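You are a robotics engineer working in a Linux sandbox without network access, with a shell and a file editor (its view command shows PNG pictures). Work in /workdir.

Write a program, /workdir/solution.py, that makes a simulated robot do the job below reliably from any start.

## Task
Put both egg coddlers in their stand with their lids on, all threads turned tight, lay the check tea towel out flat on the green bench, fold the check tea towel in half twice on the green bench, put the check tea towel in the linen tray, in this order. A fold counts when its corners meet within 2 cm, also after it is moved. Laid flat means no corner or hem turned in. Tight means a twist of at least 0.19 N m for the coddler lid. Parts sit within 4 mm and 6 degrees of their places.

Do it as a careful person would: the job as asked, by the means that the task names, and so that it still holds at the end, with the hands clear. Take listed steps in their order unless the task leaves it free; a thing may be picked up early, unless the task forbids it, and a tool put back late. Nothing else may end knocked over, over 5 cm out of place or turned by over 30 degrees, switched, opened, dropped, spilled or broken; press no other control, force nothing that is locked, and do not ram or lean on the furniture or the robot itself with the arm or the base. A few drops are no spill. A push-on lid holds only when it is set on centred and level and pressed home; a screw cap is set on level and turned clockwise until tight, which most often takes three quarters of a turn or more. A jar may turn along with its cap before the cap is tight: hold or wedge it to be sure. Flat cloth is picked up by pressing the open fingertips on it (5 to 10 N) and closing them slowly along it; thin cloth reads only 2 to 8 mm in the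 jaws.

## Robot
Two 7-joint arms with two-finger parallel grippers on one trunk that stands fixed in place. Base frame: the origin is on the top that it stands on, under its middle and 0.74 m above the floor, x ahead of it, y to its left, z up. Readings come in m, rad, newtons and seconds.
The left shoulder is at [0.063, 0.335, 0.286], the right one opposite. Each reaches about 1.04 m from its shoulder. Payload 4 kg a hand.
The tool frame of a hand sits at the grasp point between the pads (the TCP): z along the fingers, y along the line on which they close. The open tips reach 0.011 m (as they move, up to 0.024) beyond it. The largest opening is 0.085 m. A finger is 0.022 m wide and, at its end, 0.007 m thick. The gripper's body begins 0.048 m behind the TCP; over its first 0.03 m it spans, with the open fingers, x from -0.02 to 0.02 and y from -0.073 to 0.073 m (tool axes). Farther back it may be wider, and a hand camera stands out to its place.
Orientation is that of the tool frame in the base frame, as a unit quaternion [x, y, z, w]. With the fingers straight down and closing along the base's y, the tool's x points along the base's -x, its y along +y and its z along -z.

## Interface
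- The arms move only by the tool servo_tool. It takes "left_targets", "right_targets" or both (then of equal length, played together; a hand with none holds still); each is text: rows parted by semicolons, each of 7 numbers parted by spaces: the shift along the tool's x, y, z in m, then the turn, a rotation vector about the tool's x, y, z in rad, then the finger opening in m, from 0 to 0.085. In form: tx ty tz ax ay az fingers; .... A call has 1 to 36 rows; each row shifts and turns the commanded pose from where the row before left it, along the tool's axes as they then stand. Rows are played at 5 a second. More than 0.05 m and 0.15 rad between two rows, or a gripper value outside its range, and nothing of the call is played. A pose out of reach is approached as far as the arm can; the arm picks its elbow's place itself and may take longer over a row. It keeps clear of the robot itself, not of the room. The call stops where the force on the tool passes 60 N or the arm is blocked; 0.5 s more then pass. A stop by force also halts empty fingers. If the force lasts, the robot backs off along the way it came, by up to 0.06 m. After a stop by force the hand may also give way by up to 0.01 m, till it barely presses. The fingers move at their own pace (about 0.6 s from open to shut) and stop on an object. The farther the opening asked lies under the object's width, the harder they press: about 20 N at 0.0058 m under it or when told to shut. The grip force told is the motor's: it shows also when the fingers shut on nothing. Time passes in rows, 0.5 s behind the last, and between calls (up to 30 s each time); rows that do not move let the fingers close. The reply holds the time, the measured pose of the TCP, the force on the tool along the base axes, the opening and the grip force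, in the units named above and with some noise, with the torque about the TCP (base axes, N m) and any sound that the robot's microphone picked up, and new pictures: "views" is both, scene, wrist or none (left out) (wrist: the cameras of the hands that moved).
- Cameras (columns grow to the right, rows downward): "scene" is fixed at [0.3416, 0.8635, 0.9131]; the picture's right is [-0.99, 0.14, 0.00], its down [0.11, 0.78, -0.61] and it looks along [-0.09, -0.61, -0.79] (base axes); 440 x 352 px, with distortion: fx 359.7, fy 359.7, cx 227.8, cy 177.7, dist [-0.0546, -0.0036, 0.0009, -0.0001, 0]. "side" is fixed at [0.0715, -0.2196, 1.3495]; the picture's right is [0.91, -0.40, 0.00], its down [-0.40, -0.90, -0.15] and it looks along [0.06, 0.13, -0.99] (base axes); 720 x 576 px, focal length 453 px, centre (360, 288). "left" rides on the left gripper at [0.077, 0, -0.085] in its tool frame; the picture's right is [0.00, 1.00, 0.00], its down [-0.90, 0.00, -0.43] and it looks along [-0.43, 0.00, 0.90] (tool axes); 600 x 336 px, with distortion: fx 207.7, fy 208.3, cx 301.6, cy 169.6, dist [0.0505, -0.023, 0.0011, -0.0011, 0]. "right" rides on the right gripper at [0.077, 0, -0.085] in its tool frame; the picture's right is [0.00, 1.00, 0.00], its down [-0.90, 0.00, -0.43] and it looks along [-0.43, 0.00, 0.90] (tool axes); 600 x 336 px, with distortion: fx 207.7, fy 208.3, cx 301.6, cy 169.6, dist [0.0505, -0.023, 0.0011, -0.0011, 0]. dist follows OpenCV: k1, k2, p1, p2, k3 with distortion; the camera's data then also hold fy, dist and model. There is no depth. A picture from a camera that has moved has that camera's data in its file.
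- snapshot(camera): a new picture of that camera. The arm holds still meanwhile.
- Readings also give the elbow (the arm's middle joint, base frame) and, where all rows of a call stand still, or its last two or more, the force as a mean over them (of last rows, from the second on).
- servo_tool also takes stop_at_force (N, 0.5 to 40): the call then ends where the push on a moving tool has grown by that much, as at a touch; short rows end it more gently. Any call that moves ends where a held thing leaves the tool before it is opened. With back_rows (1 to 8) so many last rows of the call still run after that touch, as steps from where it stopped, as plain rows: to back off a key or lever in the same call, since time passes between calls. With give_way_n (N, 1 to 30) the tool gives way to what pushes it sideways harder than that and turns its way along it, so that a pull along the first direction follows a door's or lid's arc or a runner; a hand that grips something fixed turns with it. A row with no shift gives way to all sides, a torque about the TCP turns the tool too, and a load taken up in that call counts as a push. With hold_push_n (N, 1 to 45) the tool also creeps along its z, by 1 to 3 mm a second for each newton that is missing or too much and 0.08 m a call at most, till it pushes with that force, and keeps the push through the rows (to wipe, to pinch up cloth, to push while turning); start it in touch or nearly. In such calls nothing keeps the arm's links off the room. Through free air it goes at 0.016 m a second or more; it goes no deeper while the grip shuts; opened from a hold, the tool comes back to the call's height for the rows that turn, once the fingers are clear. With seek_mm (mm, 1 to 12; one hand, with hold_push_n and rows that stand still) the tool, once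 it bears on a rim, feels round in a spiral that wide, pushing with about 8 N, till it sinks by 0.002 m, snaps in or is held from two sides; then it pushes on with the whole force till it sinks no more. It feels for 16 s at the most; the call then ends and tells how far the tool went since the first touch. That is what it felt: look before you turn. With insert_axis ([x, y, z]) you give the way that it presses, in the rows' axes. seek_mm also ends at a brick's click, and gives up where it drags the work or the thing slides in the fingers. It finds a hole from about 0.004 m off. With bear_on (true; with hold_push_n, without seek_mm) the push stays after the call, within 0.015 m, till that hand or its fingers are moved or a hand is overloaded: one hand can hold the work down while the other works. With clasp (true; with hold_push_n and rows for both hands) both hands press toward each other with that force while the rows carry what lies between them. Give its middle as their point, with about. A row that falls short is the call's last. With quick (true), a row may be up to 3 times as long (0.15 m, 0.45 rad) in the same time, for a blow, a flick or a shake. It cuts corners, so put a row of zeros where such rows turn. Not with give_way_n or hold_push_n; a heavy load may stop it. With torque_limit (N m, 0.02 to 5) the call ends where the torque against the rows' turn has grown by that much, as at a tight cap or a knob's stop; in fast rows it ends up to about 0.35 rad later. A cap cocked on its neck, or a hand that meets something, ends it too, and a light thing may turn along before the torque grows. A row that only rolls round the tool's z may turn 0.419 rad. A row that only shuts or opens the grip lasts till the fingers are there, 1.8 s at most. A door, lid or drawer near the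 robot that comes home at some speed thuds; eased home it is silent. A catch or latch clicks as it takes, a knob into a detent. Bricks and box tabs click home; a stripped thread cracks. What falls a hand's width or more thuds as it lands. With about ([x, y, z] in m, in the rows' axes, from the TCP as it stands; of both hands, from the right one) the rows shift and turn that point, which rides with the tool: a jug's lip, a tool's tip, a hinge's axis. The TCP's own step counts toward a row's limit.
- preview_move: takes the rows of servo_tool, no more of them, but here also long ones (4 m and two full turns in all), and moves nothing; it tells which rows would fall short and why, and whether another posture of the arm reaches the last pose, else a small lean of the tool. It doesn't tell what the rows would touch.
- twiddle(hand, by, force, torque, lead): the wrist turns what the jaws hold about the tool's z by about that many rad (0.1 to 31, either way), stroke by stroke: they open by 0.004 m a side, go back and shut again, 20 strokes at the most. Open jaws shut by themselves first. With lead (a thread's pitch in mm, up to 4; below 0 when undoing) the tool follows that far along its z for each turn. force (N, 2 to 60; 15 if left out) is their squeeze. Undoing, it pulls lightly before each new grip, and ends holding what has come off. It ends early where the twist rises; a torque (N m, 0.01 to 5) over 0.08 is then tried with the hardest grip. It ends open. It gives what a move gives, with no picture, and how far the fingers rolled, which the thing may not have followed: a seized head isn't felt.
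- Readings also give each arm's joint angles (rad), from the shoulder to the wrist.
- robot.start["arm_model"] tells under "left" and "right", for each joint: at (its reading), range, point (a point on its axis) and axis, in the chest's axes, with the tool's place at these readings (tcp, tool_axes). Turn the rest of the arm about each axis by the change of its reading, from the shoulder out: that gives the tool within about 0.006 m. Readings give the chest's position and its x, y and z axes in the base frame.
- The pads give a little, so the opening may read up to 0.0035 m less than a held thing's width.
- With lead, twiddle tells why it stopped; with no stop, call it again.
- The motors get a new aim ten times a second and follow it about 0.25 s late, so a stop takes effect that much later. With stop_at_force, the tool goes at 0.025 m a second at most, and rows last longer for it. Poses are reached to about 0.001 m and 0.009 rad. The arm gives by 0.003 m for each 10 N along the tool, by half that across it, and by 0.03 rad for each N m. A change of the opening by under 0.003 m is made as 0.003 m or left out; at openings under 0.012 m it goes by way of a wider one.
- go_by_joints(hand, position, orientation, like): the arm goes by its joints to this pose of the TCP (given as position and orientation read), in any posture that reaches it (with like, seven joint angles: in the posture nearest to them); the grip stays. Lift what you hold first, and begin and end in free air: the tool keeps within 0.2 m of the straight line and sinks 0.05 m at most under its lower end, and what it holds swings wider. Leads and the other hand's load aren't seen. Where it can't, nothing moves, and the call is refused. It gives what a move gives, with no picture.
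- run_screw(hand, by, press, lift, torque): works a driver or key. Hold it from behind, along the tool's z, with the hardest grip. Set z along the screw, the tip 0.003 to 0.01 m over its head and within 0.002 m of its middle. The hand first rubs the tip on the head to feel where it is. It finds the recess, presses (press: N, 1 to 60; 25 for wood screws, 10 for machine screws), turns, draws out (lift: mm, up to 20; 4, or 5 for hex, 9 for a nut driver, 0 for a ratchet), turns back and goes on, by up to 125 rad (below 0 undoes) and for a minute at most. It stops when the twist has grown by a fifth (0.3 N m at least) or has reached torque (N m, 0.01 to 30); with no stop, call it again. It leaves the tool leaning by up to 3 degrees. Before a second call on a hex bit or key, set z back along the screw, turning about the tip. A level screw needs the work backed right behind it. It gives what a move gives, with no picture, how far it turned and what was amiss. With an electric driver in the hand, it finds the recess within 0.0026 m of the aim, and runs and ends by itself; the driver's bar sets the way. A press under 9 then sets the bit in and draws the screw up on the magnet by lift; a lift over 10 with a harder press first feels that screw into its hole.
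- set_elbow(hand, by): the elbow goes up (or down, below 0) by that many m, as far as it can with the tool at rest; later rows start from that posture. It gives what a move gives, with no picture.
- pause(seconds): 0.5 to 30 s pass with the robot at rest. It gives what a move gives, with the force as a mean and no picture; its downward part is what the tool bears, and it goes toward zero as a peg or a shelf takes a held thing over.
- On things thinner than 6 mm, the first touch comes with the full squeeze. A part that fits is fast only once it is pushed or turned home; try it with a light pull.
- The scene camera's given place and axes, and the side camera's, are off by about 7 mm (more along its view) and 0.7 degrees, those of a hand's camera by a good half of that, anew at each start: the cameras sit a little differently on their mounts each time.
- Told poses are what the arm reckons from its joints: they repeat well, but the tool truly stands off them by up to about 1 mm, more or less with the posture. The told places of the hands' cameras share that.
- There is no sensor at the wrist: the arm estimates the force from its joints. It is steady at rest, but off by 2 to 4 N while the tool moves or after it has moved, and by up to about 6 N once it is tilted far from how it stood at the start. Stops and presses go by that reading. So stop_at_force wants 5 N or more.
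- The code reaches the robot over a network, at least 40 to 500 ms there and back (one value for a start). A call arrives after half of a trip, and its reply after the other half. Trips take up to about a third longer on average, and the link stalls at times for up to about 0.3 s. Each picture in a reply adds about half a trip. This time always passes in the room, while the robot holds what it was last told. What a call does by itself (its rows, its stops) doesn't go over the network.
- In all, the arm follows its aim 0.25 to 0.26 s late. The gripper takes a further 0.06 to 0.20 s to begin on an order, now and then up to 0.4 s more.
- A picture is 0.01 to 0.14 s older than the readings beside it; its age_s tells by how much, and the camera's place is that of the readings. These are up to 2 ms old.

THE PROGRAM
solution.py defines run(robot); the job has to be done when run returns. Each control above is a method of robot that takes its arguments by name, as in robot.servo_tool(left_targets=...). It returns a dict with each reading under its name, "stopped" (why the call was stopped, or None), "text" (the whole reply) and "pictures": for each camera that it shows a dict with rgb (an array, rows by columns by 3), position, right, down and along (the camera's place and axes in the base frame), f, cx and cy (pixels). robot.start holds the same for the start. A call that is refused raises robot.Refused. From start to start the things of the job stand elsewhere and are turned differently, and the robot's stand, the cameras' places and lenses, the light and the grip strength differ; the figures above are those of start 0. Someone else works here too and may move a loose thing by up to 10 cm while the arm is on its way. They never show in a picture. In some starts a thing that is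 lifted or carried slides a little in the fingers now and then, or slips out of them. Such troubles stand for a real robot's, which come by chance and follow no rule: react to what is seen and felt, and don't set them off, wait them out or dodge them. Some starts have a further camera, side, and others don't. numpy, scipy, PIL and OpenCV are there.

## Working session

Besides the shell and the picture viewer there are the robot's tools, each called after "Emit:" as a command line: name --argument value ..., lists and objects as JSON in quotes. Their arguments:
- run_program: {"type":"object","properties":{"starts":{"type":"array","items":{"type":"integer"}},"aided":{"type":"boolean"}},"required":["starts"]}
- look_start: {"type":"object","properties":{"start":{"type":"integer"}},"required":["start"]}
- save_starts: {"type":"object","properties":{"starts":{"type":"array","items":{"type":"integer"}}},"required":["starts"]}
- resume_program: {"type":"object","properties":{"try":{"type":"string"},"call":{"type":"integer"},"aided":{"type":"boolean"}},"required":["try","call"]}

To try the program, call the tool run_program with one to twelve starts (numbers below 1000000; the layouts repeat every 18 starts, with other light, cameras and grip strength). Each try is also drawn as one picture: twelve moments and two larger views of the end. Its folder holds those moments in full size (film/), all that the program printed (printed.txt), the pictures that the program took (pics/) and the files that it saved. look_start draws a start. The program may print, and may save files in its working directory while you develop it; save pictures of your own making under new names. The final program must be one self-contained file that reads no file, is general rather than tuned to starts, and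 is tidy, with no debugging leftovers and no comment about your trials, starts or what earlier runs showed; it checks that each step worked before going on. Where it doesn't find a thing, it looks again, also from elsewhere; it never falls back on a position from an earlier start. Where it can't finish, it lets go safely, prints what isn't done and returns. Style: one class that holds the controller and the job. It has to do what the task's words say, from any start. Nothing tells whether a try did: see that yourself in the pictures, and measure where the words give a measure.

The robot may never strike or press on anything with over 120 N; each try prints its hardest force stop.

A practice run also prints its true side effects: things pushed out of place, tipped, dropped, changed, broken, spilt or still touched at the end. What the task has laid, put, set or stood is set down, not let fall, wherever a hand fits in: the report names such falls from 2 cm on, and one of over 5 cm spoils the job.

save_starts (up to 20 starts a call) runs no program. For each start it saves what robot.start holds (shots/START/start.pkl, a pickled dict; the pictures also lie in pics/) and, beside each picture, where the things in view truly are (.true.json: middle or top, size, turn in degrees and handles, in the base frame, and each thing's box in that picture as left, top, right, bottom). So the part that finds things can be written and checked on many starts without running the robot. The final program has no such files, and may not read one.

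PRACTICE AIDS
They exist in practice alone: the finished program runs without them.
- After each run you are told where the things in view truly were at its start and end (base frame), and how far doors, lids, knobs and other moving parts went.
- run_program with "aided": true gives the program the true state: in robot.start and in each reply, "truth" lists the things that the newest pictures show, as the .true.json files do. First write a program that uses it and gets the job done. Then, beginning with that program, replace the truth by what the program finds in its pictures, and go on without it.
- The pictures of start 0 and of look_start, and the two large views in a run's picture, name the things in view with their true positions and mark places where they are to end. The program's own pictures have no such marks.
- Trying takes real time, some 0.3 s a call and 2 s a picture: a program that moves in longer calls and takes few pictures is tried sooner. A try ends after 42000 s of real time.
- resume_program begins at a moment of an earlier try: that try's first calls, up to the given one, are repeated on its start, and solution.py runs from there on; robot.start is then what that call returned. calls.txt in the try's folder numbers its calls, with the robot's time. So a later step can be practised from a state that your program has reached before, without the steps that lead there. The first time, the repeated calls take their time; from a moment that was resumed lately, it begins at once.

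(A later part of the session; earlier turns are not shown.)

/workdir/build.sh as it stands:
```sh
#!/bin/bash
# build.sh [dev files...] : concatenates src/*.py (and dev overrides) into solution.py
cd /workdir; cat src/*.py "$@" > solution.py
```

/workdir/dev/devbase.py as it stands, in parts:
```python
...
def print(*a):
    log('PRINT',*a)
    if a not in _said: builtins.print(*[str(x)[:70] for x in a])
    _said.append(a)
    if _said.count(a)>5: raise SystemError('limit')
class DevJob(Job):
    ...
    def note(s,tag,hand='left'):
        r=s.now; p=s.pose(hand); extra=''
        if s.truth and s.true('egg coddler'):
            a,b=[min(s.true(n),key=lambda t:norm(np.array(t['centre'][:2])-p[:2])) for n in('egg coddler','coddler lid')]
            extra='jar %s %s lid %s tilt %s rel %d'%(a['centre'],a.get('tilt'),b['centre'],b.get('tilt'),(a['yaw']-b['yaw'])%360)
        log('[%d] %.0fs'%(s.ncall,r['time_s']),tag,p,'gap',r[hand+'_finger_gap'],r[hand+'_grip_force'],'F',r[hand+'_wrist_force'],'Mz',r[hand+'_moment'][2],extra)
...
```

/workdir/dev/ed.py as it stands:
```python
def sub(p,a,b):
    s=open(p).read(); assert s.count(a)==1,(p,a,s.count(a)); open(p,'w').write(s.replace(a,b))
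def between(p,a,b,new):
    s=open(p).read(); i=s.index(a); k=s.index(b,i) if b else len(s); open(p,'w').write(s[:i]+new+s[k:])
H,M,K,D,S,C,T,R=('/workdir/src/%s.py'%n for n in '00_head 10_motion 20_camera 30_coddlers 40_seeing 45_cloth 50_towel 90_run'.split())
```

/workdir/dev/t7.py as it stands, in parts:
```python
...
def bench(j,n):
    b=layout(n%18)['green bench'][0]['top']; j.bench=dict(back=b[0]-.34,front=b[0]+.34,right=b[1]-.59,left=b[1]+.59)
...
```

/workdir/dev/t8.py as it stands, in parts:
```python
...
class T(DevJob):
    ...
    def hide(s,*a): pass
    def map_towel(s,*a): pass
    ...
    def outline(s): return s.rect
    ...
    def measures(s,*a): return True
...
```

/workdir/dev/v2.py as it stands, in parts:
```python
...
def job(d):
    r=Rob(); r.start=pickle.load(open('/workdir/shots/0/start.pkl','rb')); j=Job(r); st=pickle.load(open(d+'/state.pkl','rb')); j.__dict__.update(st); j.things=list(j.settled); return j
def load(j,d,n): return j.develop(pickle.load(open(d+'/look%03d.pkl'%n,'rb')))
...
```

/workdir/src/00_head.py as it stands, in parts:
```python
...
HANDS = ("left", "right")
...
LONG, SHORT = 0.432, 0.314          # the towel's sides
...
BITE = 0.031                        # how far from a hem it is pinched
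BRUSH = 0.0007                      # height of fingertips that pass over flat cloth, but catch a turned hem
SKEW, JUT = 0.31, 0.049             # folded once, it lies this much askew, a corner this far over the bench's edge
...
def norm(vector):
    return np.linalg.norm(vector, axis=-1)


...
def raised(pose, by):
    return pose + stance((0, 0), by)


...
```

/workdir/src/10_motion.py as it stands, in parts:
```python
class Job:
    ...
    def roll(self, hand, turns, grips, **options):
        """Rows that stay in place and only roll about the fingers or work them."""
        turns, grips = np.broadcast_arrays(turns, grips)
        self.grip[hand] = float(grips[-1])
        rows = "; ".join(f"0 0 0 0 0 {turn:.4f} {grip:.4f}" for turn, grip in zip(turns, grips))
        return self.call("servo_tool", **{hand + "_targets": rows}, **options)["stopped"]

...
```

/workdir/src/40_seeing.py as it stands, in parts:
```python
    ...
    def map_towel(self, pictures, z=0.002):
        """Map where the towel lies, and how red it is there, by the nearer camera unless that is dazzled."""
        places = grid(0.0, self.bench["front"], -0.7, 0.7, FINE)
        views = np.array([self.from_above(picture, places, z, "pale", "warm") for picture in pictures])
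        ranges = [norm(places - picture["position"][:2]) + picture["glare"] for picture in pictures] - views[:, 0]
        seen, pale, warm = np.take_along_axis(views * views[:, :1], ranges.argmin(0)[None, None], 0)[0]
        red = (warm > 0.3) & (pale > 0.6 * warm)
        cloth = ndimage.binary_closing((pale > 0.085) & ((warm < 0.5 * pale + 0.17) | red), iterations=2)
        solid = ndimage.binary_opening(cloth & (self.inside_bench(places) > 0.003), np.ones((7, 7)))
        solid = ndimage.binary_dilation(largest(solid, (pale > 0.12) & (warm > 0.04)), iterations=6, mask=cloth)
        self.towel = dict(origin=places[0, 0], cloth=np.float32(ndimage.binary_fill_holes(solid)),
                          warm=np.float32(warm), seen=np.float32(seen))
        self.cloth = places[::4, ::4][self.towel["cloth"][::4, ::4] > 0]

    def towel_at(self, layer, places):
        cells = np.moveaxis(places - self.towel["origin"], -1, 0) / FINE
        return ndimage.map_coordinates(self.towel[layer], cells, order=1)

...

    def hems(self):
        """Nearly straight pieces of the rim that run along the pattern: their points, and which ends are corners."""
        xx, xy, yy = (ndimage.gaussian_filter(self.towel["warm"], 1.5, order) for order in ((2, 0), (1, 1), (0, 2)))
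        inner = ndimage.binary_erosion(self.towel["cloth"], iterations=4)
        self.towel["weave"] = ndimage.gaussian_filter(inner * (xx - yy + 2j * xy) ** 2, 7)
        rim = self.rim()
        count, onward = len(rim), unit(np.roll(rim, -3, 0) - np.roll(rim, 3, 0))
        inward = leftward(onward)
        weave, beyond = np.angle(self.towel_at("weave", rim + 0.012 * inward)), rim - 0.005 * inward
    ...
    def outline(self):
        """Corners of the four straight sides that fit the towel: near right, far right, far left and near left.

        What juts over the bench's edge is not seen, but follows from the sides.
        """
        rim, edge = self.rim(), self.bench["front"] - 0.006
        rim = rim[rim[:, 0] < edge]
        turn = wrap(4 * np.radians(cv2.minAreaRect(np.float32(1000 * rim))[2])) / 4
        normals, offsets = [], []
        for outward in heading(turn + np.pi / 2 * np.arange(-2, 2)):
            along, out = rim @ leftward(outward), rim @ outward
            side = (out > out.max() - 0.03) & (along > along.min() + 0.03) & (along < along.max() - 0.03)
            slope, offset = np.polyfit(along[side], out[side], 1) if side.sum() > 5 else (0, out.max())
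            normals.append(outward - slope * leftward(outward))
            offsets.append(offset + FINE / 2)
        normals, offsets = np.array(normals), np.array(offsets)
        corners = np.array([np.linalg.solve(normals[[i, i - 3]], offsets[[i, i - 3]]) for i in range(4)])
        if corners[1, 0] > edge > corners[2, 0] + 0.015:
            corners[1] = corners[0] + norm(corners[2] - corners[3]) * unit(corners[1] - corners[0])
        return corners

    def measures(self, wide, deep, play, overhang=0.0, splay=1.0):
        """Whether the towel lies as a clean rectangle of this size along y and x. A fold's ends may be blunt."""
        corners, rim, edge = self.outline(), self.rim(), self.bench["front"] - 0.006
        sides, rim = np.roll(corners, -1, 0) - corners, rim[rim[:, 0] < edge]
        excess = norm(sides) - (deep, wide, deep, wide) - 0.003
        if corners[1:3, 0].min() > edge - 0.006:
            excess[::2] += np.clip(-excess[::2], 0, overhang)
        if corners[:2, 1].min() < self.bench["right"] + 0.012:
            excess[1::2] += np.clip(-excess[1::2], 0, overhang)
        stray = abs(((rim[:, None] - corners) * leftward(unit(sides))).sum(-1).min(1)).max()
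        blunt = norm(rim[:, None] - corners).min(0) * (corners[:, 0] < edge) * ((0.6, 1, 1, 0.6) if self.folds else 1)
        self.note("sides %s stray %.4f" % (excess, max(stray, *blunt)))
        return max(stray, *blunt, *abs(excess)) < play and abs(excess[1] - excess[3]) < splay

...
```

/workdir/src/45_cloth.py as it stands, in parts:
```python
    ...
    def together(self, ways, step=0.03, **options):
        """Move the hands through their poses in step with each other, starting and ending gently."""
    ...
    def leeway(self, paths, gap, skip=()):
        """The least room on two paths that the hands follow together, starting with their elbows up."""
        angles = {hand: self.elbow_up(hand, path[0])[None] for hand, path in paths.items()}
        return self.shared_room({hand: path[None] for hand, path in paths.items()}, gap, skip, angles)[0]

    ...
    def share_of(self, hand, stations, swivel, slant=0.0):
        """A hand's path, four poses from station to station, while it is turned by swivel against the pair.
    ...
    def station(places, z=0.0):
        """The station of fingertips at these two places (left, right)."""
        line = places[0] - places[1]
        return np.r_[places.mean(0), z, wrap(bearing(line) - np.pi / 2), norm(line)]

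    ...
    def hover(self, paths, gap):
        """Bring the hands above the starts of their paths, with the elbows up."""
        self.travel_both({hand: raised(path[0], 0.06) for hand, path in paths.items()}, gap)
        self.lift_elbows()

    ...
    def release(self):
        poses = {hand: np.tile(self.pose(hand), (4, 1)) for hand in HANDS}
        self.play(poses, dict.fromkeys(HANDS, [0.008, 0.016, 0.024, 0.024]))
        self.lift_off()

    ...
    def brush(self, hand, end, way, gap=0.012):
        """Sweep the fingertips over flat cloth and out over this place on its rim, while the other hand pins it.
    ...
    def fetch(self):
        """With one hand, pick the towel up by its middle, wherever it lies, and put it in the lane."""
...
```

```bash
cd /workdir && sed -n 1,120p src/20_camera.py
```

```text
    # ------------------------------------------------------------------ cameras

    def look(self, hand):
        """A new picture from this hand's camera."""
        picture = dict(self.call("snapshot", camera=hand)["pictures"][hand])
        picture.update(hand=hand, gaps={side: self.gap(side) for side in HANDS},
                       angles={side: np.array([self.now[side + "_joint angles"]]) for side in HANDS})
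        return self.develop(picture)

    def develop(self, picture):
        """Add to a picture where the robot does not hide the view, and its colours against the bench's."""
        rgb = picture["rgb"].astype(np.float32)
        height, width = rgb.shape[:2]
        origin, rays = self.rays(picture, grid(1.5, height, 1.5, width, 4)[..., ::-1])
        balls = [self.arm_balls(side, picture["angles"][side], picture["gaps"][side])[0] for side in HANDS]
        for x, y, radius, top in MAST + tuple((*self.base[side], 0.05, 0.3) for side in HANDS):
            balls.append([(x, y, z, radius + 0.006) for z in np.arange(0.02, min(top, 0.6), radius * 0.8)])
        balls = np.vstack(balls)
        offsets = balls[:, :3] - origin
        reach = norm(offsets) ** 2 - (balls[:, 3] + 0.003) ** 2
        hidden = (rays @ offsets[reach > 0.001].T > np.sqrt(reach[reach > 0.001])).any(-1)
        hidden = np.uint8(cv2.resize(np.float32(hidden), (width, height)) > 0.2)
        dark = np.uint8(cv2.blur(rgb.max(-1), (3, 3)) < 0.45 * np.percentile(rgb[..., 1], 75))
        hidden = cv2.dilate(hidden | dark & cv2.dilate(hidden, np.ones((41, 41))), np.ones((5, 5))) > 0
        level = np.log(cv2.GaussianBlur(rgb, (0, 0), 0.6) + 8)
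        tint = level[..., ::2] - level[..., 1:2]
        clear = tint[~hidden][::5]
        green = np.median(clear[clear @ (0.6, 0.4) < np.percentile(clear @ (0.6, 0.4), 12)], axis=0)
        for _ in range(3):
            green = np.median(clear[norm(clear - green) < 0.09], axis=0)
        tint -= green
        picture["glare"] = np.clip((np.median(rgb[~hidden & (norm(tint) < 0.09), 1]) - 225) / 30, 0, 0.5)
        pale, warm = tint @ np.float32([0.6, 0.8]), tint @ np.float32([0.8, -0.6])
        picture.update(seen=np.float32(~hidden), light=level[..., 1], pale=pale, warm=warm,
                       grey=np.clip(pale / 0.2, 0, 1) * np.clip((0.4 - warm) / 0.2, 0, 1),
                       brown=np.clip(warm / 0.7, 0, 1), tan=np.clip((warm - 0.5 * pale) / 0.3, 0, 1))
        return picture

    def camera(self, picture):
        """The camera's place and axes, with the error of its mount taken out."""
        axes = np.array([picture["right"], picture["down"], picture["along"]]).T
        mount = self.mount[picture["hand"]]
        return picture["position"] + axes @ mount[:3], axes @ Rotation.from_rotvec(mount[3:]).as_matrix()

    def project(self, picture, points):
        """Pixels of points in the base frame; far outside the picture for what it cannot show."""
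        origin, axes = self.camera(picture)
        local = (points - origin) @ axes
        x, y = np.moveaxis(local[..., :2] / np.maximum(local[..., 2:], 1e-3), -1, 0)
        k1, k2, p1, p2, k3 = picture.get("dist", [0] * 5)
        r2 = np.minimum(x * x + y * y, 2.8)
        bulge = 1 + r2 * (k1 + r2 * (k2 + r2 * k3))
        u = picture["cx"] + picture["f"] * (x * bulge + 2 * p1 * x * y + p2 * (r2 + 2 * x * x))
        v = picture["cy"] + picture.get("fy", picture["f"]) * (y * bulge + p1 * (r2 + 2 * y * y) + 2 * p2 * x * y)
        return np.clip(np.stack([u, v], -1), -FAR, FAR).astype(np.float32)

    def rays(self, picture, pixels):
        """The camera's place, and the unit directions in which these pixels look."""
        lens = np.array([[picture["f"], 0, picture["cx"]], [0, picture.get("fy", picture["f"]), picture["cy"]],
                         [0, 0, 1]])
        flat = cv2.undistortPoints(np.float64(pixels).reshape(-1, 1, 2), lens, np.float64(picture.get("dist", [0] * 5)))
        origin, axes = self.camera(picture)
        rays = np.c_[flat[:, 0], np.ones(len(flat))] @ axes.T
        return origin, (rays / norm(rays)[:, None]).reshape(pixels.shape[:-1] + (3,))

    def from_above(self, picture, places, z, *layers):
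        """Whether each of a grid of places at height z is in view, and the named layers there."""
        pixels = self.project(picture, np.dstack([places, np.full(places.shape[:2], z)]))
        return [sample(picture["seen"], pixels) > 0.99] + [sample(picture[layer], pixels) for layer in layers]

    def calibrate(self, pictures):
        """Find the error of a hand camera's mount from marks that several pictures show. False if they are few."""
        hand, cell, half, play = pictures[0]["hand"], 0.0015, 9, 12
        places = grid(0.1, 0.56, -0.4, 0.6, cell)
        views = [self.from_above(picture, places, 0.012, "light", "warm", "pale") for picture in pictures]
        whole = [cv2.erode(np.uint8(view[0]), np.ones((2 * half + 7,) * 2)) for view in views]
        views = [np.dstack(view[1:]) for view in views]
        on_bench, tracks = self.inside_bench(places) > 0.02, []
        for first, view in enumerate(views):
            matt = cv2.dilate(np.uint8((view[..., 1] > 0.12) & (view[..., 2] > 0.17) & on_bench), np.ones((9, 9)))
            marks = cv2.goodFeaturesToTrack(view[..., 0].copy(), 60, 0.02, 7, mask=whole[first] & matt, blockSize=5)
            for column, row in np.int32([] if marks is None else marks[:, 0]):
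                patch = view[row - half:row + half + 1, column - half:column + half + 1]
                track = np.full((len(views), 2), np.nan)
                for index, other in enumerate(views):
                    reach = half + play
                    if min(row, column) < reach or not whole[index][row, column]:
                        continue
                    window = other[row - reach:row + reach + 1, column - reach:column + reach + 1]
                    match = cv2.matchTemplate(window, patch, cv2.TM_CCOEFF_NORMED)
                    spot, score = summit(match)
                    if score > 0.8:
                        place = np.r_[places[row, column] + (spot - play) * cell, 0.012]
                        track[index] = self.project(pictures[index], place)
                if np.isfinite(track[:, 0]).sum() > 1:
                    tracks.append(track)
        if len(tracks) < 20:
            return False
        found = np.isfinite(tracks)[..., :1]
        tracks = np.where(found, tracks, 100.0)
        spread = np.repeat([0.003, 0.005], 3)

        def misfit(mount):
            self.mount[hand] = mount * spread
            origins, rays = zip(*(self.rays(picture, tracks[:, index]) for index, picture in enumerate(pictures)))
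            origins, rays = np.array(origins), np.stack(rays, 1)
            across = (np.eye(3) - rays[..., None] * rays[..., None, :]) * found[..., None]
            points = np.linalg.solve(across.sum(1), (across @ origins[..., None]).sum(1))[:, None, :, 0]
            misses = (across @ (points - origins)[..., None])[..., 0] / norm(points - origins)[..., None]
            misses = misses[found[..., 0]].ravel() / 0.002
            return np.r_[np.sign(misses) * np.sqrt(np.log1p(misses ** 2)), 2 * mount]

        self.mount[hand] = optimize.least_squares(misfit, np.zeros(6)).x * spread
        return True

    @staticmethod
    def points(thing):
        return Rotation.from_rotvec([0, 0, thing["yaw"]]).apply(SHAPES[thing["kind"]]) + [*thing["at"], thing["z"]]

    def contrast(self, picture, thing, state, offset):
```

```bash
cd /workdir && d=$(ls -d runs/042_start* | head -1); ls $d | grep -v -e '^look' -e '^sc' | head -20; ls -d src_* ; grep -n "def brush" -A28 $d/*.py 2>/dev/null | head -60; cat dev/v2.py
```

```text
calls.txt
film
film.png
log.txt
pics
printed.txt
solution.py
state.pkl
src_039
src_040
1400:    def brush(self, hand, end, way):
1401-        """Sweep closed fingertips over flat cloth and out over this place on its rim, while the other hand pins it."""
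1402-        brushing = np.array([[one == hand] for one in HANDS])
1403-        for beyond, swivel in product((0.06, 0.04, 0.02), (0, -np.pi / 2, np.pi / 2)):
1404-            stations = np.array([self.station(end + np.where(brushing, out, -0.26) * way, z)
1405-                                 for out, z in ((-0.07, BRUSH), (beyond, BRUSH), (beyond, 0.03))])
1406-            paths = {one: raised(self.share_of(one, stations, side * swivel), -0.006 * (one != hand))
1407-                     for one, side in zip(HANDS, (1, -1))}
1408-            if self.leeway(paths, 0) > 0:
1409-                self.hover(paths, 0)
1410-                self.together({one: path[:1] for one, path in paths.items()})
1411-                self.together(paths, 0.025)
1412-                self.note("brushed %.2f %.1f" % (beyond, swivel))
1413-                return
1414-
1415-    def fetch(self):
1416-        """With one hand, pick the towel up by its middle, wherever it lies, and put it in the lane."""
1417-        depth = ndimage.distance_transform_edt(self.towel["cloth"])
1418-        spots = self.towel["origin"] + FINE * self.chance.choice(np.argwhere(depth >= 0.6 * depth.max()), 12)
1419-        hand = HANDS[int(spots[:, 1].mean() < 0)]
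1420-        self.park(HANDS[hand == "left"])
1421-        self.travel(hand, stance(spots, 0.11, bearing(spots - self.base[hand]) + np.linspace(0, 1.5, 12)), grip=0.05)
1422-        self.move(hand, at_height(self.pose(hand), 0.015), step=0.01, stop_at_force=6)
1423-        self.roll(hand, 0, np.r_[[0.05] * 4, np.linspace(0.05, 0, 12), 0, 0], hold_push_n=13)
1424-        over = stance((self.bench["front"] - 0.1, self.lane), 0.3)
1425-        over[3] = bearing(over[:2] - self.base[hand])
1426-        self.move(hand, self.routes(hand, self.pose(hand), over, 0.36), step=0.03)
1427-        self.put_cloth_down()
1428-
"""v2.py RUN start:pic ... : top-down sheet of the two pictures ending at pic, with true corners"""
import sys,pickle,os
exec(open('/workdir/solution.py').read().split('# ======================= DEV')[0])
class Rob: pass
def job(d):
    r=Rob(); r.start=pickle.load(open('/workdir/shots/0/start.pkl','rb')); j=Job(r); st=pickle.load(open(d+'/state.pkl','rb')); j.__dict__.update(st); j.things=list(j.settled); return j
def load(j,d,n): return j.develop(pickle.load(open(d+'/look%03d.pkl'%n,'rb')))
if __name__=='__main__':
  tiles=[]
  for a in sys.argv[2:]:
    s,n=a.split(':'); n=int(n); d='/workdir/runs/%s_start%s'%(sys.argv[1],s); j=job(d); P=[load(j,d,k) for k in (n-1,n)]
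    c=np.array([t for t in P[1]['truth'] if t['name']=='check tea towel'][0]['own_corners']) if P[1]['truth'] else []
    j.map_towel(P); m=j.cloth.mean(0); cell=.0009; pl=grid(m[0]-.17,m[0]+.19,m[1]-.22,m[1]+.22,cell)
    V=[j.from_above(p,pl,.003,'rgb') for p in P]; w=np.array([norm(pl-p['position'][:2])-v[0] for p,v in zip(P,V)]).argmin(0)
    im=np.where(w[...,None]==0,V[0][1],V[1][1]).copy(); px=lambda q:tuple(np.int32((q[:2]-pl[0,0])[::-1]/cell).tolist())
    for q in c: cv2.circle(im,px(q),3,(255,0,255),-1)
    o=j.outline(); stray=0; cv2.polylines(im,[np.int32([px(q) for q in o])],True,(0,0,255),1)
    for q in j.rim(): cv2.circle(im,px(q),1,(255,255,0),-1)
    im=im[::-1,::-1].copy(); cv2.putText(im,'%s %.0f'%(a,1000*stray),(5,18),0,.6,(255,255,255),2); tiles.append(im[:398,:486])
  while len(tiles)%3: tiles.append(0*tiles[0])
  cv2.imwrite('/workdir/view/a.png',np.vstack([np.hstack(tiles[i:i+3]) for i in range(0,len(tiles),3)])[:,:,::-1])
```

```bash
cd /workdir && python3 dev/b1.py 042 | cut -c1-1500; cat dev/t8.py
```

```text
306 BRUSH 0 p14 0.24 (-175,-218,-116,-221 s42) shake | p16 0.38 (-160,-52,-212,-25 s15) flipped38c2 | p18 0.53 (-84,-131,-57,18 s90) in40c1 | p20 0.61 (-72,-102,-17,3 s107) flipped30c2 | p22 0.83 (16,-116,12,-119 s5) in32c1 | p24 0.89 (-23,2,-33,-12 s18) brush6 | p26 0.85 (-36,-3,-17,-36 s28) away42c2 | p28 0.83 (-90,-7,-88,2 s14) drag | p30 1.0 (2,0,1,-3 s9) brush4 | p32 0.46 (-22,-321,-1,-97 s66) in27c1 | p34 0.81 (2,-119,6,-118 s16) in32c1 | p36 0.93 (-31,-1,-7,-9 s12) brush5 | p38 0.93 (-34,-4,11,-21 s13) away42c2 | p40 0.8 (-93,-8,-98,0 s9) drag | p42 1.0 (-1,-1,2,0 s8) FLAT flipped42c2 | p44 0.89 (-32,2,-34,-6 s8) !!the hands were held3 | p46 0.36 (-12,-256,14,-264 s59) in29c2
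308 BRUSH 0.001 p18 0.23 (-117,-236,-159,-213 s88) shake | p20 0.14 (-181,-310,-144,-288 s25) shake | p22 0.25 (-106,-184,-110,-302 s53) shake | p24 0.14 (-191,-317,-146,-285 s42) shake | p26 0.23 (-139,-165,-174,-293 s42) shake | p28 0.37 (-194,8,-144,-39 s60) in21c0 | p30 0.38 (-97,-149,-99,-178 s71) in22c1 | p32 0.69 (5,-118,36,-108 s78) in28c1 | p34 0.9 (70,-116,54,-135 s15) in37c1 | p36 0.96 (-5,-5,-33,0 s17) !!the hands were held | p38 0.41 (11,-161,-111,-190 s73) flipped25c1 | p40 0.88 (-34,-3,-44,-13 s12) brush5 | p42 0.98 (-2,-4,-4,-11 s9) brush4 | p44 0.98 (-2,-6,-4,-11 s9) away41c2 | p46 0.97 (-7,-8,-13,0 s9) !!the hands were held3 | p48 0.5 (-63,-131,-104,-66 s82) flipped24c2
310 BRUSH 0.002 p17 0.26 (-144,-202,-118,-191 s79) shake | p19 0.59 (-109,-40,-124,-28 s16) flipped38c2 | p21 0.9 (-35,-4,-31,-4 s7) brush5 | p23 0.89 (-35,-7,-32,-4 s7) away42c2 | p25 0.78 (-86,-7,-94,-2 s7) drag | p27 1.0 (-1,-7,3,-2 s7) FLAT flipped30c2 | p29 0.9 (48,-121,43,-116 s6) in36c1 | p31 0.97 (-10,-3,-5,-12 s11) brush3 | p33 0.98 (-12,-8,-1,-14 s10) away41c2 | p35 0.77 (-91,-8,-94,-4 s6) drag | p37 1.0 (-4,-6,2,-4 s7) FLAT in31c2 in30c2 | p39 0.93 (57,-120,61,-119 s12) in36c1 | p41 0.97 (-15,-5,-3,-4 s8) brush6 | p43 0.99 (-9,-4,1,-4 s10) away42c2 | p45 0.78 (-93,-5,-92,-4 s5) drag | p47 1.0 (-6,-6,3,-2 s9) FLAT flipped41c2 | p49 0.89 (-37,-2,-32,-8 s8) brush5 | p51 0.89 (-38,-4,-31,-7 s7) away42c2 | p53 0.79 (-87,-7,-90,-2 s6) drag
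311 BRUSH 0 p18 0.26 (-139,-195,-137,-218 s58) shake | p20 0.26 (-139,-194,-128,-222 s58) shake | p22 0.27 (-135,-189,-119,-221 s68) shake | p24 0.56 (-70,-127,-97,9 s50) flipped24c1 | p26 0.74 (77,-231,358,-106 s394) in38c2 flipped38c2 | p28 0.81 (-47,-35,-20,-48 s12) brush9 | p30 0.9 (-8,-36,2,-44 s5) brush5 | p32 0.91 (-11,-34,-1,-35 s6) flipped38c2 | p34 0.84 (-40,-33,-31,-21 s12) brush9 | p36 0.9 (-78,6,16,-6 s26) away42c2 | p38 0.77 (-93,-5,-90,-2 s9) drag | p40 0.99 (0,-2,2,0 s8) FLAT in31c2 | p42 0.99 (119,-117,101,-116 s16) away41c2 | p44 0.79 (-98,-3,-95,-1 s7) drag | p46 1.0 (2,0,4,0 s7) FLAT flipped42c2 | p48 0.89 (-31,0,-30,-1 s7) brush5
312 BRUSH 0.001 p18 0.27 (-123,-180,-150,-222 s50) shake | p20 0.52 (-60,-162,-114,14 s40) flipped23c1 | p22 0.64 (123,-379,90,-150 s109) away39c2 | p24 0.76 (-101,-22,-90,3 s12) drag | p26 0.99 (2,-5,2,-5 s8) FLAT in31c2 in31c2 | p28 0.98 (112,-118,105,-123 s8) away42c2 | p30 0.79 (-97,-2,-91,-5 s6) drag | p32 1.0 (2,-3,3,0 s5) FLAT flipped42c2 | p34 0.94 (-42,-28,-42,5 s31) brush9 | p36 0.98 (-11,-8,-20,0 s7) drag | p38 1.0 (2,-5,0,0 s6) FLAT flipped31c2 flipped31c2 | p40 0.93 (87,-118,86,-118 s6) away39c2 | p42 0.71 (-92,-33,-93,-49 s6) in36c1 | p44 0.91 (-8,-36,0,-36 s10) brush7 | p46 0.98 (-7,-7,1,-2 s8) FLAT in31c2 | p48 0.99 (115,-121,110,-117 s10) away41c2 | p50 0.78 (-93,-4,-91,-6 s9) drag | p52 0.99 (0,-5,3,-1 s8) FLAT flipped42c2
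314 BRUSH 0.001 p18 0.31 (-114,-176,-78,-216 s91) shake | p20 0.62 (-112,2,-121,-20 s13) away43c2 | p22 0.77 (-95,-3,-93,-10 s4) drag | p24 0.99 (0,-2,-2,-2 s7) FLAT flipped42c2 | p26 0.89 (-34,-1,-33,-5 s7) brush6 | p28 0.96 (-6,-5,2,-31 s13) brush8 | p30 0.96 (-7,-4,2,-27 s12) away41c2 | p32 0.79 (-90,-6,-93,-2 s4) drag | p34 1.0 (1,2,1,-2 s6) FLAT flipped30c2 | p36 0.93 (86,-115,85,-120 s5) in39c2 | p38 0.91 (-7,-27,-5,-37 s7) brush8 | p40 1.0 (-2,-4,-2,0 s8) FLAT in31c2 | p42 0.99 (112,-117,111,-117 s8) away42c2 in42c2 | p44 0.98 (-5,-1,-16,-7 s12) brush6 | p46 0.95 (2,0,-18,-25 s16) away42c2
315 BRUSH 0 p18 0.25 (-96,-249,-136,-219 s58) shake | p20 0.59 (-83,-17,25,291 s429) in25c1 | p22 0.98 (112,-118,111,-118 s10) in41c1 | p24 0.98 (-6,-2,-2,3 s9) FLAT flipped30c2 | p26 0.93 (88,-119,87,-115 s6) in39c2 | p28 0.84 (-32,-34,-26,-31 s8) brush9 | p30 0.29 (-151,-221,-62,-232 s32) shake | p32 0.37 (-185,-131,-52,-171 s41) shake | p34 0.55 (-90,-63,-33,-51 s109) in28c2 | p36 0.54 (-88,-69,-32,-54 s121) in26c1 | p38 0.87 (104,-151,108,-154 s18) away41c2 in41c2 | p40 0.96 (-20,-4,-4,2 s9) !!the hands were held3 | p42 0.67 (-26,-140,-35,-21 s58) flipped28c1 | p44 0.92 (86,-119,88,-114 s11) away39c2 in39c2
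316 BRUSH 0.001 p18 0.27 (-133,-206,-106,-218 s73) shake | p20 0.41 (-99,-240,-133,-41 s39) flipped26c0 | p22 0.7 (-53,-45,-52,-68 s48) brush9 | p24 0.86 (-2,16,-18,-67 s59) brush9 | p26 0.87 (5,13,-18,-63 s61) away42c2 | p28 0.82 (-93,-6,-89,0 s9) drag | p30 0.99 (2,1,2,-4 s6) FLAT in31c2 | p32 0.9 (36,-119,40,-115 s9) in35c1 | p34 0.97 (-9,-5,-6,0 s8) FLAT flipped41c2 | p36 0.98 (-12,-6,-6,4 s7) brush6 | p38 1.0 (-7,-2,-2,2 s5) FLAT flipped30c2 | p40 0.88 (32,-116,32,-115 s7) in34c1 | p42 0.85 (-16,-33,-40,-34 s21) brush10 | p44 0.56 (-87,-146,-26,-100 s39) in25c1
319 BRUSH 0.002 p18 0.25 (-131,-228,-140,-230 s51) shake | p20 0.54 (-88,-180,-68,37 s50) flipped21c1 | p22 0.6 (84,-350,99,-176 s74) in39c2 | p24 0.92 (-8,-38,-3,-30 s11) brush7 | p26 0.99 (-5,-4,-3,-10 s8) brush4 | p28 1.0 (-5,-4,-2,-11 s9) away42c2 | p30 0.79 (-95,-8,-95,-2 s6) drag | p32 1.0 (-1,-9,0,-1 s7) FLAT in30c2 in30c2 | p34 0.99 (105,-120,110,-121 s11) away41c2 | p36 0.79 (-99,-4,-96,-4 s5) drag | p38 1.0 (-2,-8,0,-2 s7) FLAT flipped42c2 | p40 0.9 (-41,1,-32,-6 s8) brush6 | p42 0.9 (-38,-2,-31,-6 s8) away42c2 | p44 0.79 (-93,-5,-96,-1 s5) drag | p46 1.0 (-2,-2,3,-2 s5) FLAT flipped30c2 flipped31c2 | p48 0.94 (85,-119,90,-120 s7) away39c2 | p50 0.91 (90,-127,83,-125 s8) in39c2 | p52 0.96 (-10,3,-13,-21 s12) brush9
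320 BRUSH 0.001 p17 0.25 (-140,-232,-88,-220 s69) shake | p19 0.64 (-82,-1,-127,-18 s14) away42c2 | p21 0.77 (-91,-7,-101,-4 s7) drag | p23 1.0 (0,-4,0,-3 s7) FLAT flipped30c2 | p25 0.78 (-6,-120,-7,-118 s7) in30c1 | p27 0.77 (-33,-95,5,-69 s25) flipped33c2 | p29 0.69 (-38,-90,-52,-80 s15) in27c1 | p31 0.77 (0,-119,6,-124 s10) in31c0 | p33 0.88 (-17,7,-4,-71 s15) away41c2 | p35 0.71 (-104,0,-136,-6 s28) drag | p37 0.93 (-5,2,-39,-2 s23) !!the hands were held1 | p39 0.56 (-48,-136,-19,-70 s110) flipped26c1 flipped27c1 | p41 0.75 (-16,-116,-20,-130 s8) flipped30c1 | p43 0.72 (-60,-72,-35,-63 s11) flipped35c2 | p45 0.78 (-52,-29,-30,-41 s17) brush7
321 BRUSH 0.002 p18 0.23 (-141,-220,-141,-243 s58) shake | p20 0.23 (-154,-215,-139,-240 s68) shake | p22 0.42 (-167,-56,-169,-40 s15) flipped36c2 | p24 0.42 (-169,-57,-168,-44 s12) flipped36c2 | p26 0.54 (-209,-18,-26,0 s44) in42c0 | p28 0.58 (-94,-134,-16,36 s94) flipped27c1 | p30 0.89 (71,-112,72,-127 s13) in35c1 | p32 0.82 (-28,-50,-15,-42 s24) brush9 | p34 0.49 (47,-187,55,-196 s140) shake | p36 0.5 (-66,-74,-65,68 s139) flipped36c1 | p38 0.73 (-90,-45,-39,-26 s16) flipped39c2 | p40 0.89 (-36,0,-34,-10 s10) brush5 | p42 0.87 (-33,-3,-33,-20 s11) away42c2 | p44 0.78 (-101,-6,-89,0 s7) drag
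322 BRUSH 0 p18 0.27 (-156,-175,-133,-186 s71) shake | p20 0.55 (-70,-154,-90,37 s52) in25c1 flipped25c1 shake | p22 0.62 (-27,-46,-144,-17 s31) flipped39c2 | p24 0.53 (-80,-127,-85,14 s63) in21c1 | p26 0.68 (-12,-142,20,-175 s25) in32c1 | p28 0.94 (-7,-1,-20,-11 s40) !!the hands were held2 | p30 0.36 (-102,-245,-41,-198 s49) shake | p32 0.43 (-74,-53,-24,-250 s49) flipped31c1 | p34 0.68 (-32,-155,-14,-47 s46) flipped31c1 | p36 0.74 (-34,-52,-56,-62 s13) brush9 | p38 0.93 (-13,4,-4,-25 s61) brush8 | p40 0.95 (-12,3,-7,-10 s62) brush3 | p42 0.94 (-10,-3,-10,-12 s63) away42c2
"""offline feasibility of the towel stage with ideal states"""
exec(open('/workdir/dev/fake.py').read())
KIND={'egg coddler':'jar','coddler lid':'lid','coddler stand':'stand','dry tray':'tray'}
class T(DevJob):
    expect=0.004
    def note(s,tag,*a):
        if tag.startswith('sides: plans'): s.info.append(tag[13:].replace('0.0','').replace('[','(').replace(']',')'))
        if tag.startswith('brushed'): s.info.append(tag[9:].replace(' ','/').replace('.06/0.0','+'))
        if tag.startswith('room'): 
            R=list(map(float,tag[6:tag.index(']')].split())); k=np.argmax(R); w=min([(float(x[1][k].split()[1].split('[')[0]),x[0][0]+':'+x[1][k].split()[0]) for x in WHY[-4:]])
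            s.info.append('%.0f'%(1000*R[k])+('('+w[1]+')')*(R[k]<0.004)); s.why=WHY[-4:]
    def look(s,*a): return dict(seen=np.zeros((9,9),np.float32))
    def hide(s,*a): pass
    def map_towel(s,*a): pass
    def search(s,*a): return [dict(s.tray,score=1)]
    def plan_slide(s,tray,at,turn):
        r=Job.plan_slide(s,tray,at,turn)
        if r: s.tray=dict(tray,at=at,yaw=tray['yaw']+turn); s.info.append('tray(%.2f,%.2f t%.2f)'%(*at,r[1][0,4]))
        return r
    def fly_both(s,*a):
        r=Job.fly_both(s,*a)
        if not r:
            s.info.append('X')
            if V: builtins.print(s.info[-4:],[(h,w[:3]) for h,w in WHY[-2:]])
        return r
    def unwind(s,h,p): s.info.append('U'); Job.unwind(s,h,p)
    def outline(s): return s.rect
    def checks(s): return 0,0,1
    def measures(s,*a): return True
    def smooth(s): return False
    def extent(s,p,d,most=0): return np.full(p.shape[:-1],0.018)
    def plan_pair(s,*a,**k):
        r=Job.plan_pair(s,*a,**k)
        if r: s.info[-1]+='/%.2f,%.2f'%(max(abs(p[0,4]) for p in r.values()),max(norm(p[:,4:]).max() for p in r.values()))
        elif V: builtins.print(s.info[-2:],s.why)
        return r
    def leeway(s,paths,*a):
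        r=Job.leeway(s,paths,*a)
        if not getattr(s,'watch',0): s.info.append('%s'%min(WHY[-2][1],WHY[-1][1],key=lambda w:float(w[0].split()[1].split('[')[0]))[0])
        return r
    def nip(s,h,p):
        path,g=s.nipping(p,.024); path=s.paced({h:path[:7]},0.012)[h]; s.slack(h,path[None],NIP); c,m=s.follow(h,path[None]); s.info.append('N(%s q4 %.2f)'%(WHY[-1][1][0].split('[')[0],c[0,:,3].min())); Job.nip(s,h,p)
    def together(s,ways,*a,**k):
        if len(ways)==2 and getattr(s,'watch',0)==1: s.shared_room({h:p[None] for h,p in s.paced(ways,0.03).items()},0.005); s.info.append('T(%s)'%WHY[-2][1][0].split('[')[0])
        Job.together(s,ways,*a,**k)
    def fold_again(s): s.watch=1; Job.fold_again(s); s.watch=0
    def lay(s,st): s.last={0:st}; Job.lay(s,st)
    def box(s,x1,deep,y,wide): s.rect=np.array([(x1-deep,y-wide/2),(x1,y-wide/2),(x1,y+wide/2),(x1-deep,y+wide/2)])
    def main(s):
        b=s.true('green bench')[0]['top']; s.bench=dict(back=b[0]-.34,front=b[0]+.34,right=b[1]-.59,left=b[1]+.59); F=s.bench['front']
        th={KIND[t['name']]:dict(kind=KIND[t['name']],at=np.array((t.get('centre') or t['top'])[:2]),z=0.0,yaw=np.radians(t['yaw']+90)) for t in s.truth if t['name'] in KIND}
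        s.tray=th['tray']; s.things=[th['stand']]
        s.settled=[th['stand']]+[dict(kind='coddler',at=w,z=WELL_FLOOR,yaw=0) for w in s.wells()]; s.things=s.settled+[s.tray]
        for h in HANDS[::-1]: Job.unwind(s,h,s.rest(h))
        s.clear_lane(); s.info.append('lane %.3f'%s.lane)
        P=grid(0,F,-.7,.7,FINE); c=np.array(s.true('check tea towel')[0]['centre'][:2]); s.towel=dict(origin=P[0,0],cloth=np.float32(norm(P-c)<0.11))
        def hem(tag,a,b):
            s.info.append('| '+tag); s.hems=lambda:[(np.linspace(a,b,int(norm(np.subtract(a,b))/.004)),(True,True))]; s.pulls=2; s.draws=[('away',0,0)]*2*(tag=='short'); s.shake_out=lambda:s.info.append('NO'); s.spread(); s.info+=[d[0] for d in s.draws[-1:]]; s.view()
        L=s.lane
        if not Q:
            s.info.append('| shake'); s.shake_out(); s.view()
            hem('near',(F-.335,L+.2),(F-.335,L-.2))
            st=s.draw_in(.27); M=st[-1,1]; x0=st[-1,0]-.03; s.info.append('M %.2f x0 %.2f'%(M,x0)); x1=min(F-.01,x0+.42)
            hem('rside',(x0,M-.156),(x1,M-.156))
            hem('lside',(x1,M+.156),(x0,M+.156))
            hem('short',(F-.025,L+.21),(F-.32,L+.21))
            hem('far',(F-.02,L-.2),(F-.02,L+.2))
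            for tag,box in (('ly',(F-.02,SHORT-.03,L,LONG-.03)),('flat',(F-.005,SHORT-.01,L,LONG-.02))):
                s.box(*box); s.info.append('| '+tag); s.watch=2; s.brushed=0; Job.smooth(s); s.watch=0; s.view()
            s.box(F,.24,L,LONG); s.info.append('| pull %s'%s.pull_in()); s.view()
        s.box(F-.02,SHORT,L,LONG); s.info.append('| f1'); s.fold_once(); st=s.last[0][-1]; s.view(.28)
        a=heading(st[3]); i=leftward(a); m=st[:2]+.195*a; m[0]=F+JUT-.157*a[1]
        s.rect=np.array([m-.216*a-.157*i,m-.157*i,m+.157*i,m-.216*a+.157*i]); s.info.append('| f2 y%.2f'%m[1]); s.fold_again(); s.view(.28)
        s.rect[:2]+=.157*i; s.cloth=s.rect; s.info.append('| edge')
        def moved(a,b,*r):
            ok=Job.drag(s,a,b,*r); s.box(F+.033,.216,b[:,1].mean(),.157); s.cloth=s.rect; s.info.append('y%.2f'%b[:,1].mean()); return ok
        s.drag=moved; s.lane_clear=True
        for _ in range(3):
            s.done=False; s.stow(); s.view(.28)
            if s.done: break
        else: s.info.append('NO STOW')
        s.return_tray()
    def release(s): s.done=True; Job.release(s)
V='-v' in sys.argv; Q='-q' in sys.argv; args=[a for a in sys.argv[1:] if a[0]!='-']
for n in (map(int,args) if args else range(18)):
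    r=Fake(n); j=r.job=T(r); j.info=[]; t0=time.time()
    try: j.main(); res='ok'
    except (RuntimeError,AssertionError) as e:
        res=str(e)
        if V: builtins.print(WHY[-2:])
    builtins.print(n,res,'sim %.0f cpu %.0f'%(r.t,time.time()-t0),' '.join(j.info).replace('/0.00,0.00',''),flush=True)
```

```bash
cd /workdir
python3 - <<'E'
exec(open('/workdir/dev/ed.py').read())
between(C,'    def brush(','    def fetch(','''    def brush(self, hand, end, way):
        """Sweep closed fingertips over flat cloth and out over this place on its rim, while the other hand pins it."""
        brushing = np.array([[one == hand] for one in HANDS])
        for beyond, swivel in product((0.06, 0.04, 0.02), (0, -np.pi / 2, np.pi / 2)):
            stations = np.array([self.station(end + np.where(brushing, out, -0.26) * way, BRUSH)
                                 for out in (-0.07, beyond)])
            paths = {one: raised(self.share_of(one, stations, side * swivel), -0.006 * (one != hand))
                     for one, side in zip(HANDS, (1, -1))}
            if self.leeway(paths, 0.024) > 0:
                self.hover(paths, 0)
                self.together({one: path[:1] for one, path in paths.items()})
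                self.together(paths, 0.025)
                self.note("brushed %.2f %.1f" % (beyond, swivel))
                self.release()
                return

''')
sub(H,'BRUSH = 0.0007                      #','BRUSH = 0.001                       #')
sub(S,'warm=np.float32(warm), seen=np.float32(seen))','warm=np.float32(warm), seen=np.float32(ndimage.minimum_filter(seen, 5)))')
sub(S,'''    def hems(self):''','''    def free_rim(self):
        """Those points of the rim where the towel ends, and not merely the bench or the view of it."""
        rim = self.rim()
        return rim[(rim[:, 0] < self.bench["front"] - 0.006) & (self.towel_at("seen", rim) > 0.99)]

    def hems(self):''')
sub(S,'''        rim, edge = self.rim(), self.bench["front"] - 0.006
        rim = rim[rim[:, 0] < edge]
''','''        rim, edge = self.free_rim(), self.bench["front"] - 0.006
''')
sub(S,'''        corners, rim, edge = self.outline(), self.rim(), self.bench["front"] - 0.006
        sides, rim = np.roll(corners, -1, 0) - corners, rim[rim[:, 0] < edge]
''','''        corners, rim, edge = self.outline(), self.free_rim(), self.bench["front"] - 0.006
        sides = np.roll(corners, -1, 0) - corners
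''')
E
./build.sh dev/devbase.py
cat > dev/o1.py <<'E'
"""o1.py RUN start:pic...: measures offline"""
exec(open('/workdir/dev/v2.py').read().split("if __name__")[0])
np.set_printoptions(precision=4,suppress=True)
for a in sys.argv[2:]:
    s,n=a.split(':'); n=int(n); d='/workdir/runs/%s_start%s'%(sys.argv[1],s); j=job(d); P=[load(j,d,k) for k in (n-1,n)]
    for p in P: j.hide(p,j.settled)
    j.map_towel(P); j.note=lambda t,*a:print(s,n,t,'rim',len(j.rim()),len(j.free_rim()),'blunt',norm(j.free_rim()[:,None]-j.outline()).min(0),'F %.3f'%j.bench['front']); j.measures(LONG,SHORT,.0095)
E
python3 dev/o1.py 040 1022:55 1022:57 1022:61 1022:69 1022:73 1014:121 1014:125 1016:116 1016:120 1016:54 1008:43 1010:50; python3 dev/o1.py 043 338:23 338:41
```

```text
1022 55 sides [-0.0985  0.0044 -0.1067 -0.0086] stray 0.0186 rim 322 213 blunt [0.005  0.0015 0.0038 0.0186] F 0.477
1022 57 sides [-0.0008  0.0005 -0.0012 -0.0049] stray 0.0160 rim 372 359 blunt [0.0043 0.0045 0.0078 0.016 ] F 0.477
1022 61 sides [-0.0012 -0.0008 -0.0015 -0.0028] stray 0.0189 rim 371 357 blunt [0.005  0.0049 0.008  0.0189] F 0.477
1022 69 sides [-0.0025  0.0037 -0.0022 -0.0015] stray 0.0200 rim 370 358 blunt [0.0035 0.0067 0.0073 0.02  ] F 0.477
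1022 73 sides [-0.002   0.0011  0.0002 -0.0028] stray 0.0207 rim 371 360 blunt [0.0042 0.0054 0.0079 0.0207] F 0.477
1014 121 sides [ 0.0006  0.0003  0.0016 -0.0011] stray 0.0138 rim 373 373 blunt [0.0038 0.0138 0.0048 0.0041] F 0.573
1014 125 sides [ 0.0013  0.0003  0.0017 -0.0013] stray 0.0151 rim 373 373 blunt [0.0038 0.0151 0.0051 0.004 ] F 0.573
1016 116 sides [-0.0007 -0.0016 -0.0008 -0.0086] stray 0.0107 rim 372 372 blunt [0.0009 0.0107 0.0062 0.0046] F 0.573
1016 120 sides [-0.0014 -0.0009 -0.0002 -0.0077] stray 0.0106 rim 373 373 blunt [0.0004 0.0106 0.0052 0.005 ] F 0.573
1016 54 sides [ 0.0018 -0.0038 -0.0018 -0.0027] stray 0.0081 rim 375 375 blunt [0.002  0.0081 0.0041 0.0047] F 0.573
1008 43 sides [-0.0012  0.0026 -0.0004 -0.001 ] stray 0.0066 rim 376 372 blunt [0.003  0.0032 0.0066 0.0034] F 0.573
1010 50 sides [0.0032 0.0026 0.0002 0.0006] stray 0.0084 rim 376 376 blunt [0.0033 0.0084 0.0056 0.0039] F 0.525
338 23 sides [ 0.0029  0.0015  0.0022 -0.002 ] stray 0.0073 rim 378 353 blunt [0.0044 0.0073 0.0048 0.0037] F 0.481
338 41 sides [ 0.0024  0.0026  0.0043 -0.0008] stray 0.0071 rim 379 361 blunt [0.0018 0.0058 0.0071 0.0044] F 0.481
```

```bash
cd /workdir && python3 dev/v2.py 040 1022:57 1022:69 1014:121 1014:125 1016:116 1016:128
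```

```text
(no output)
```

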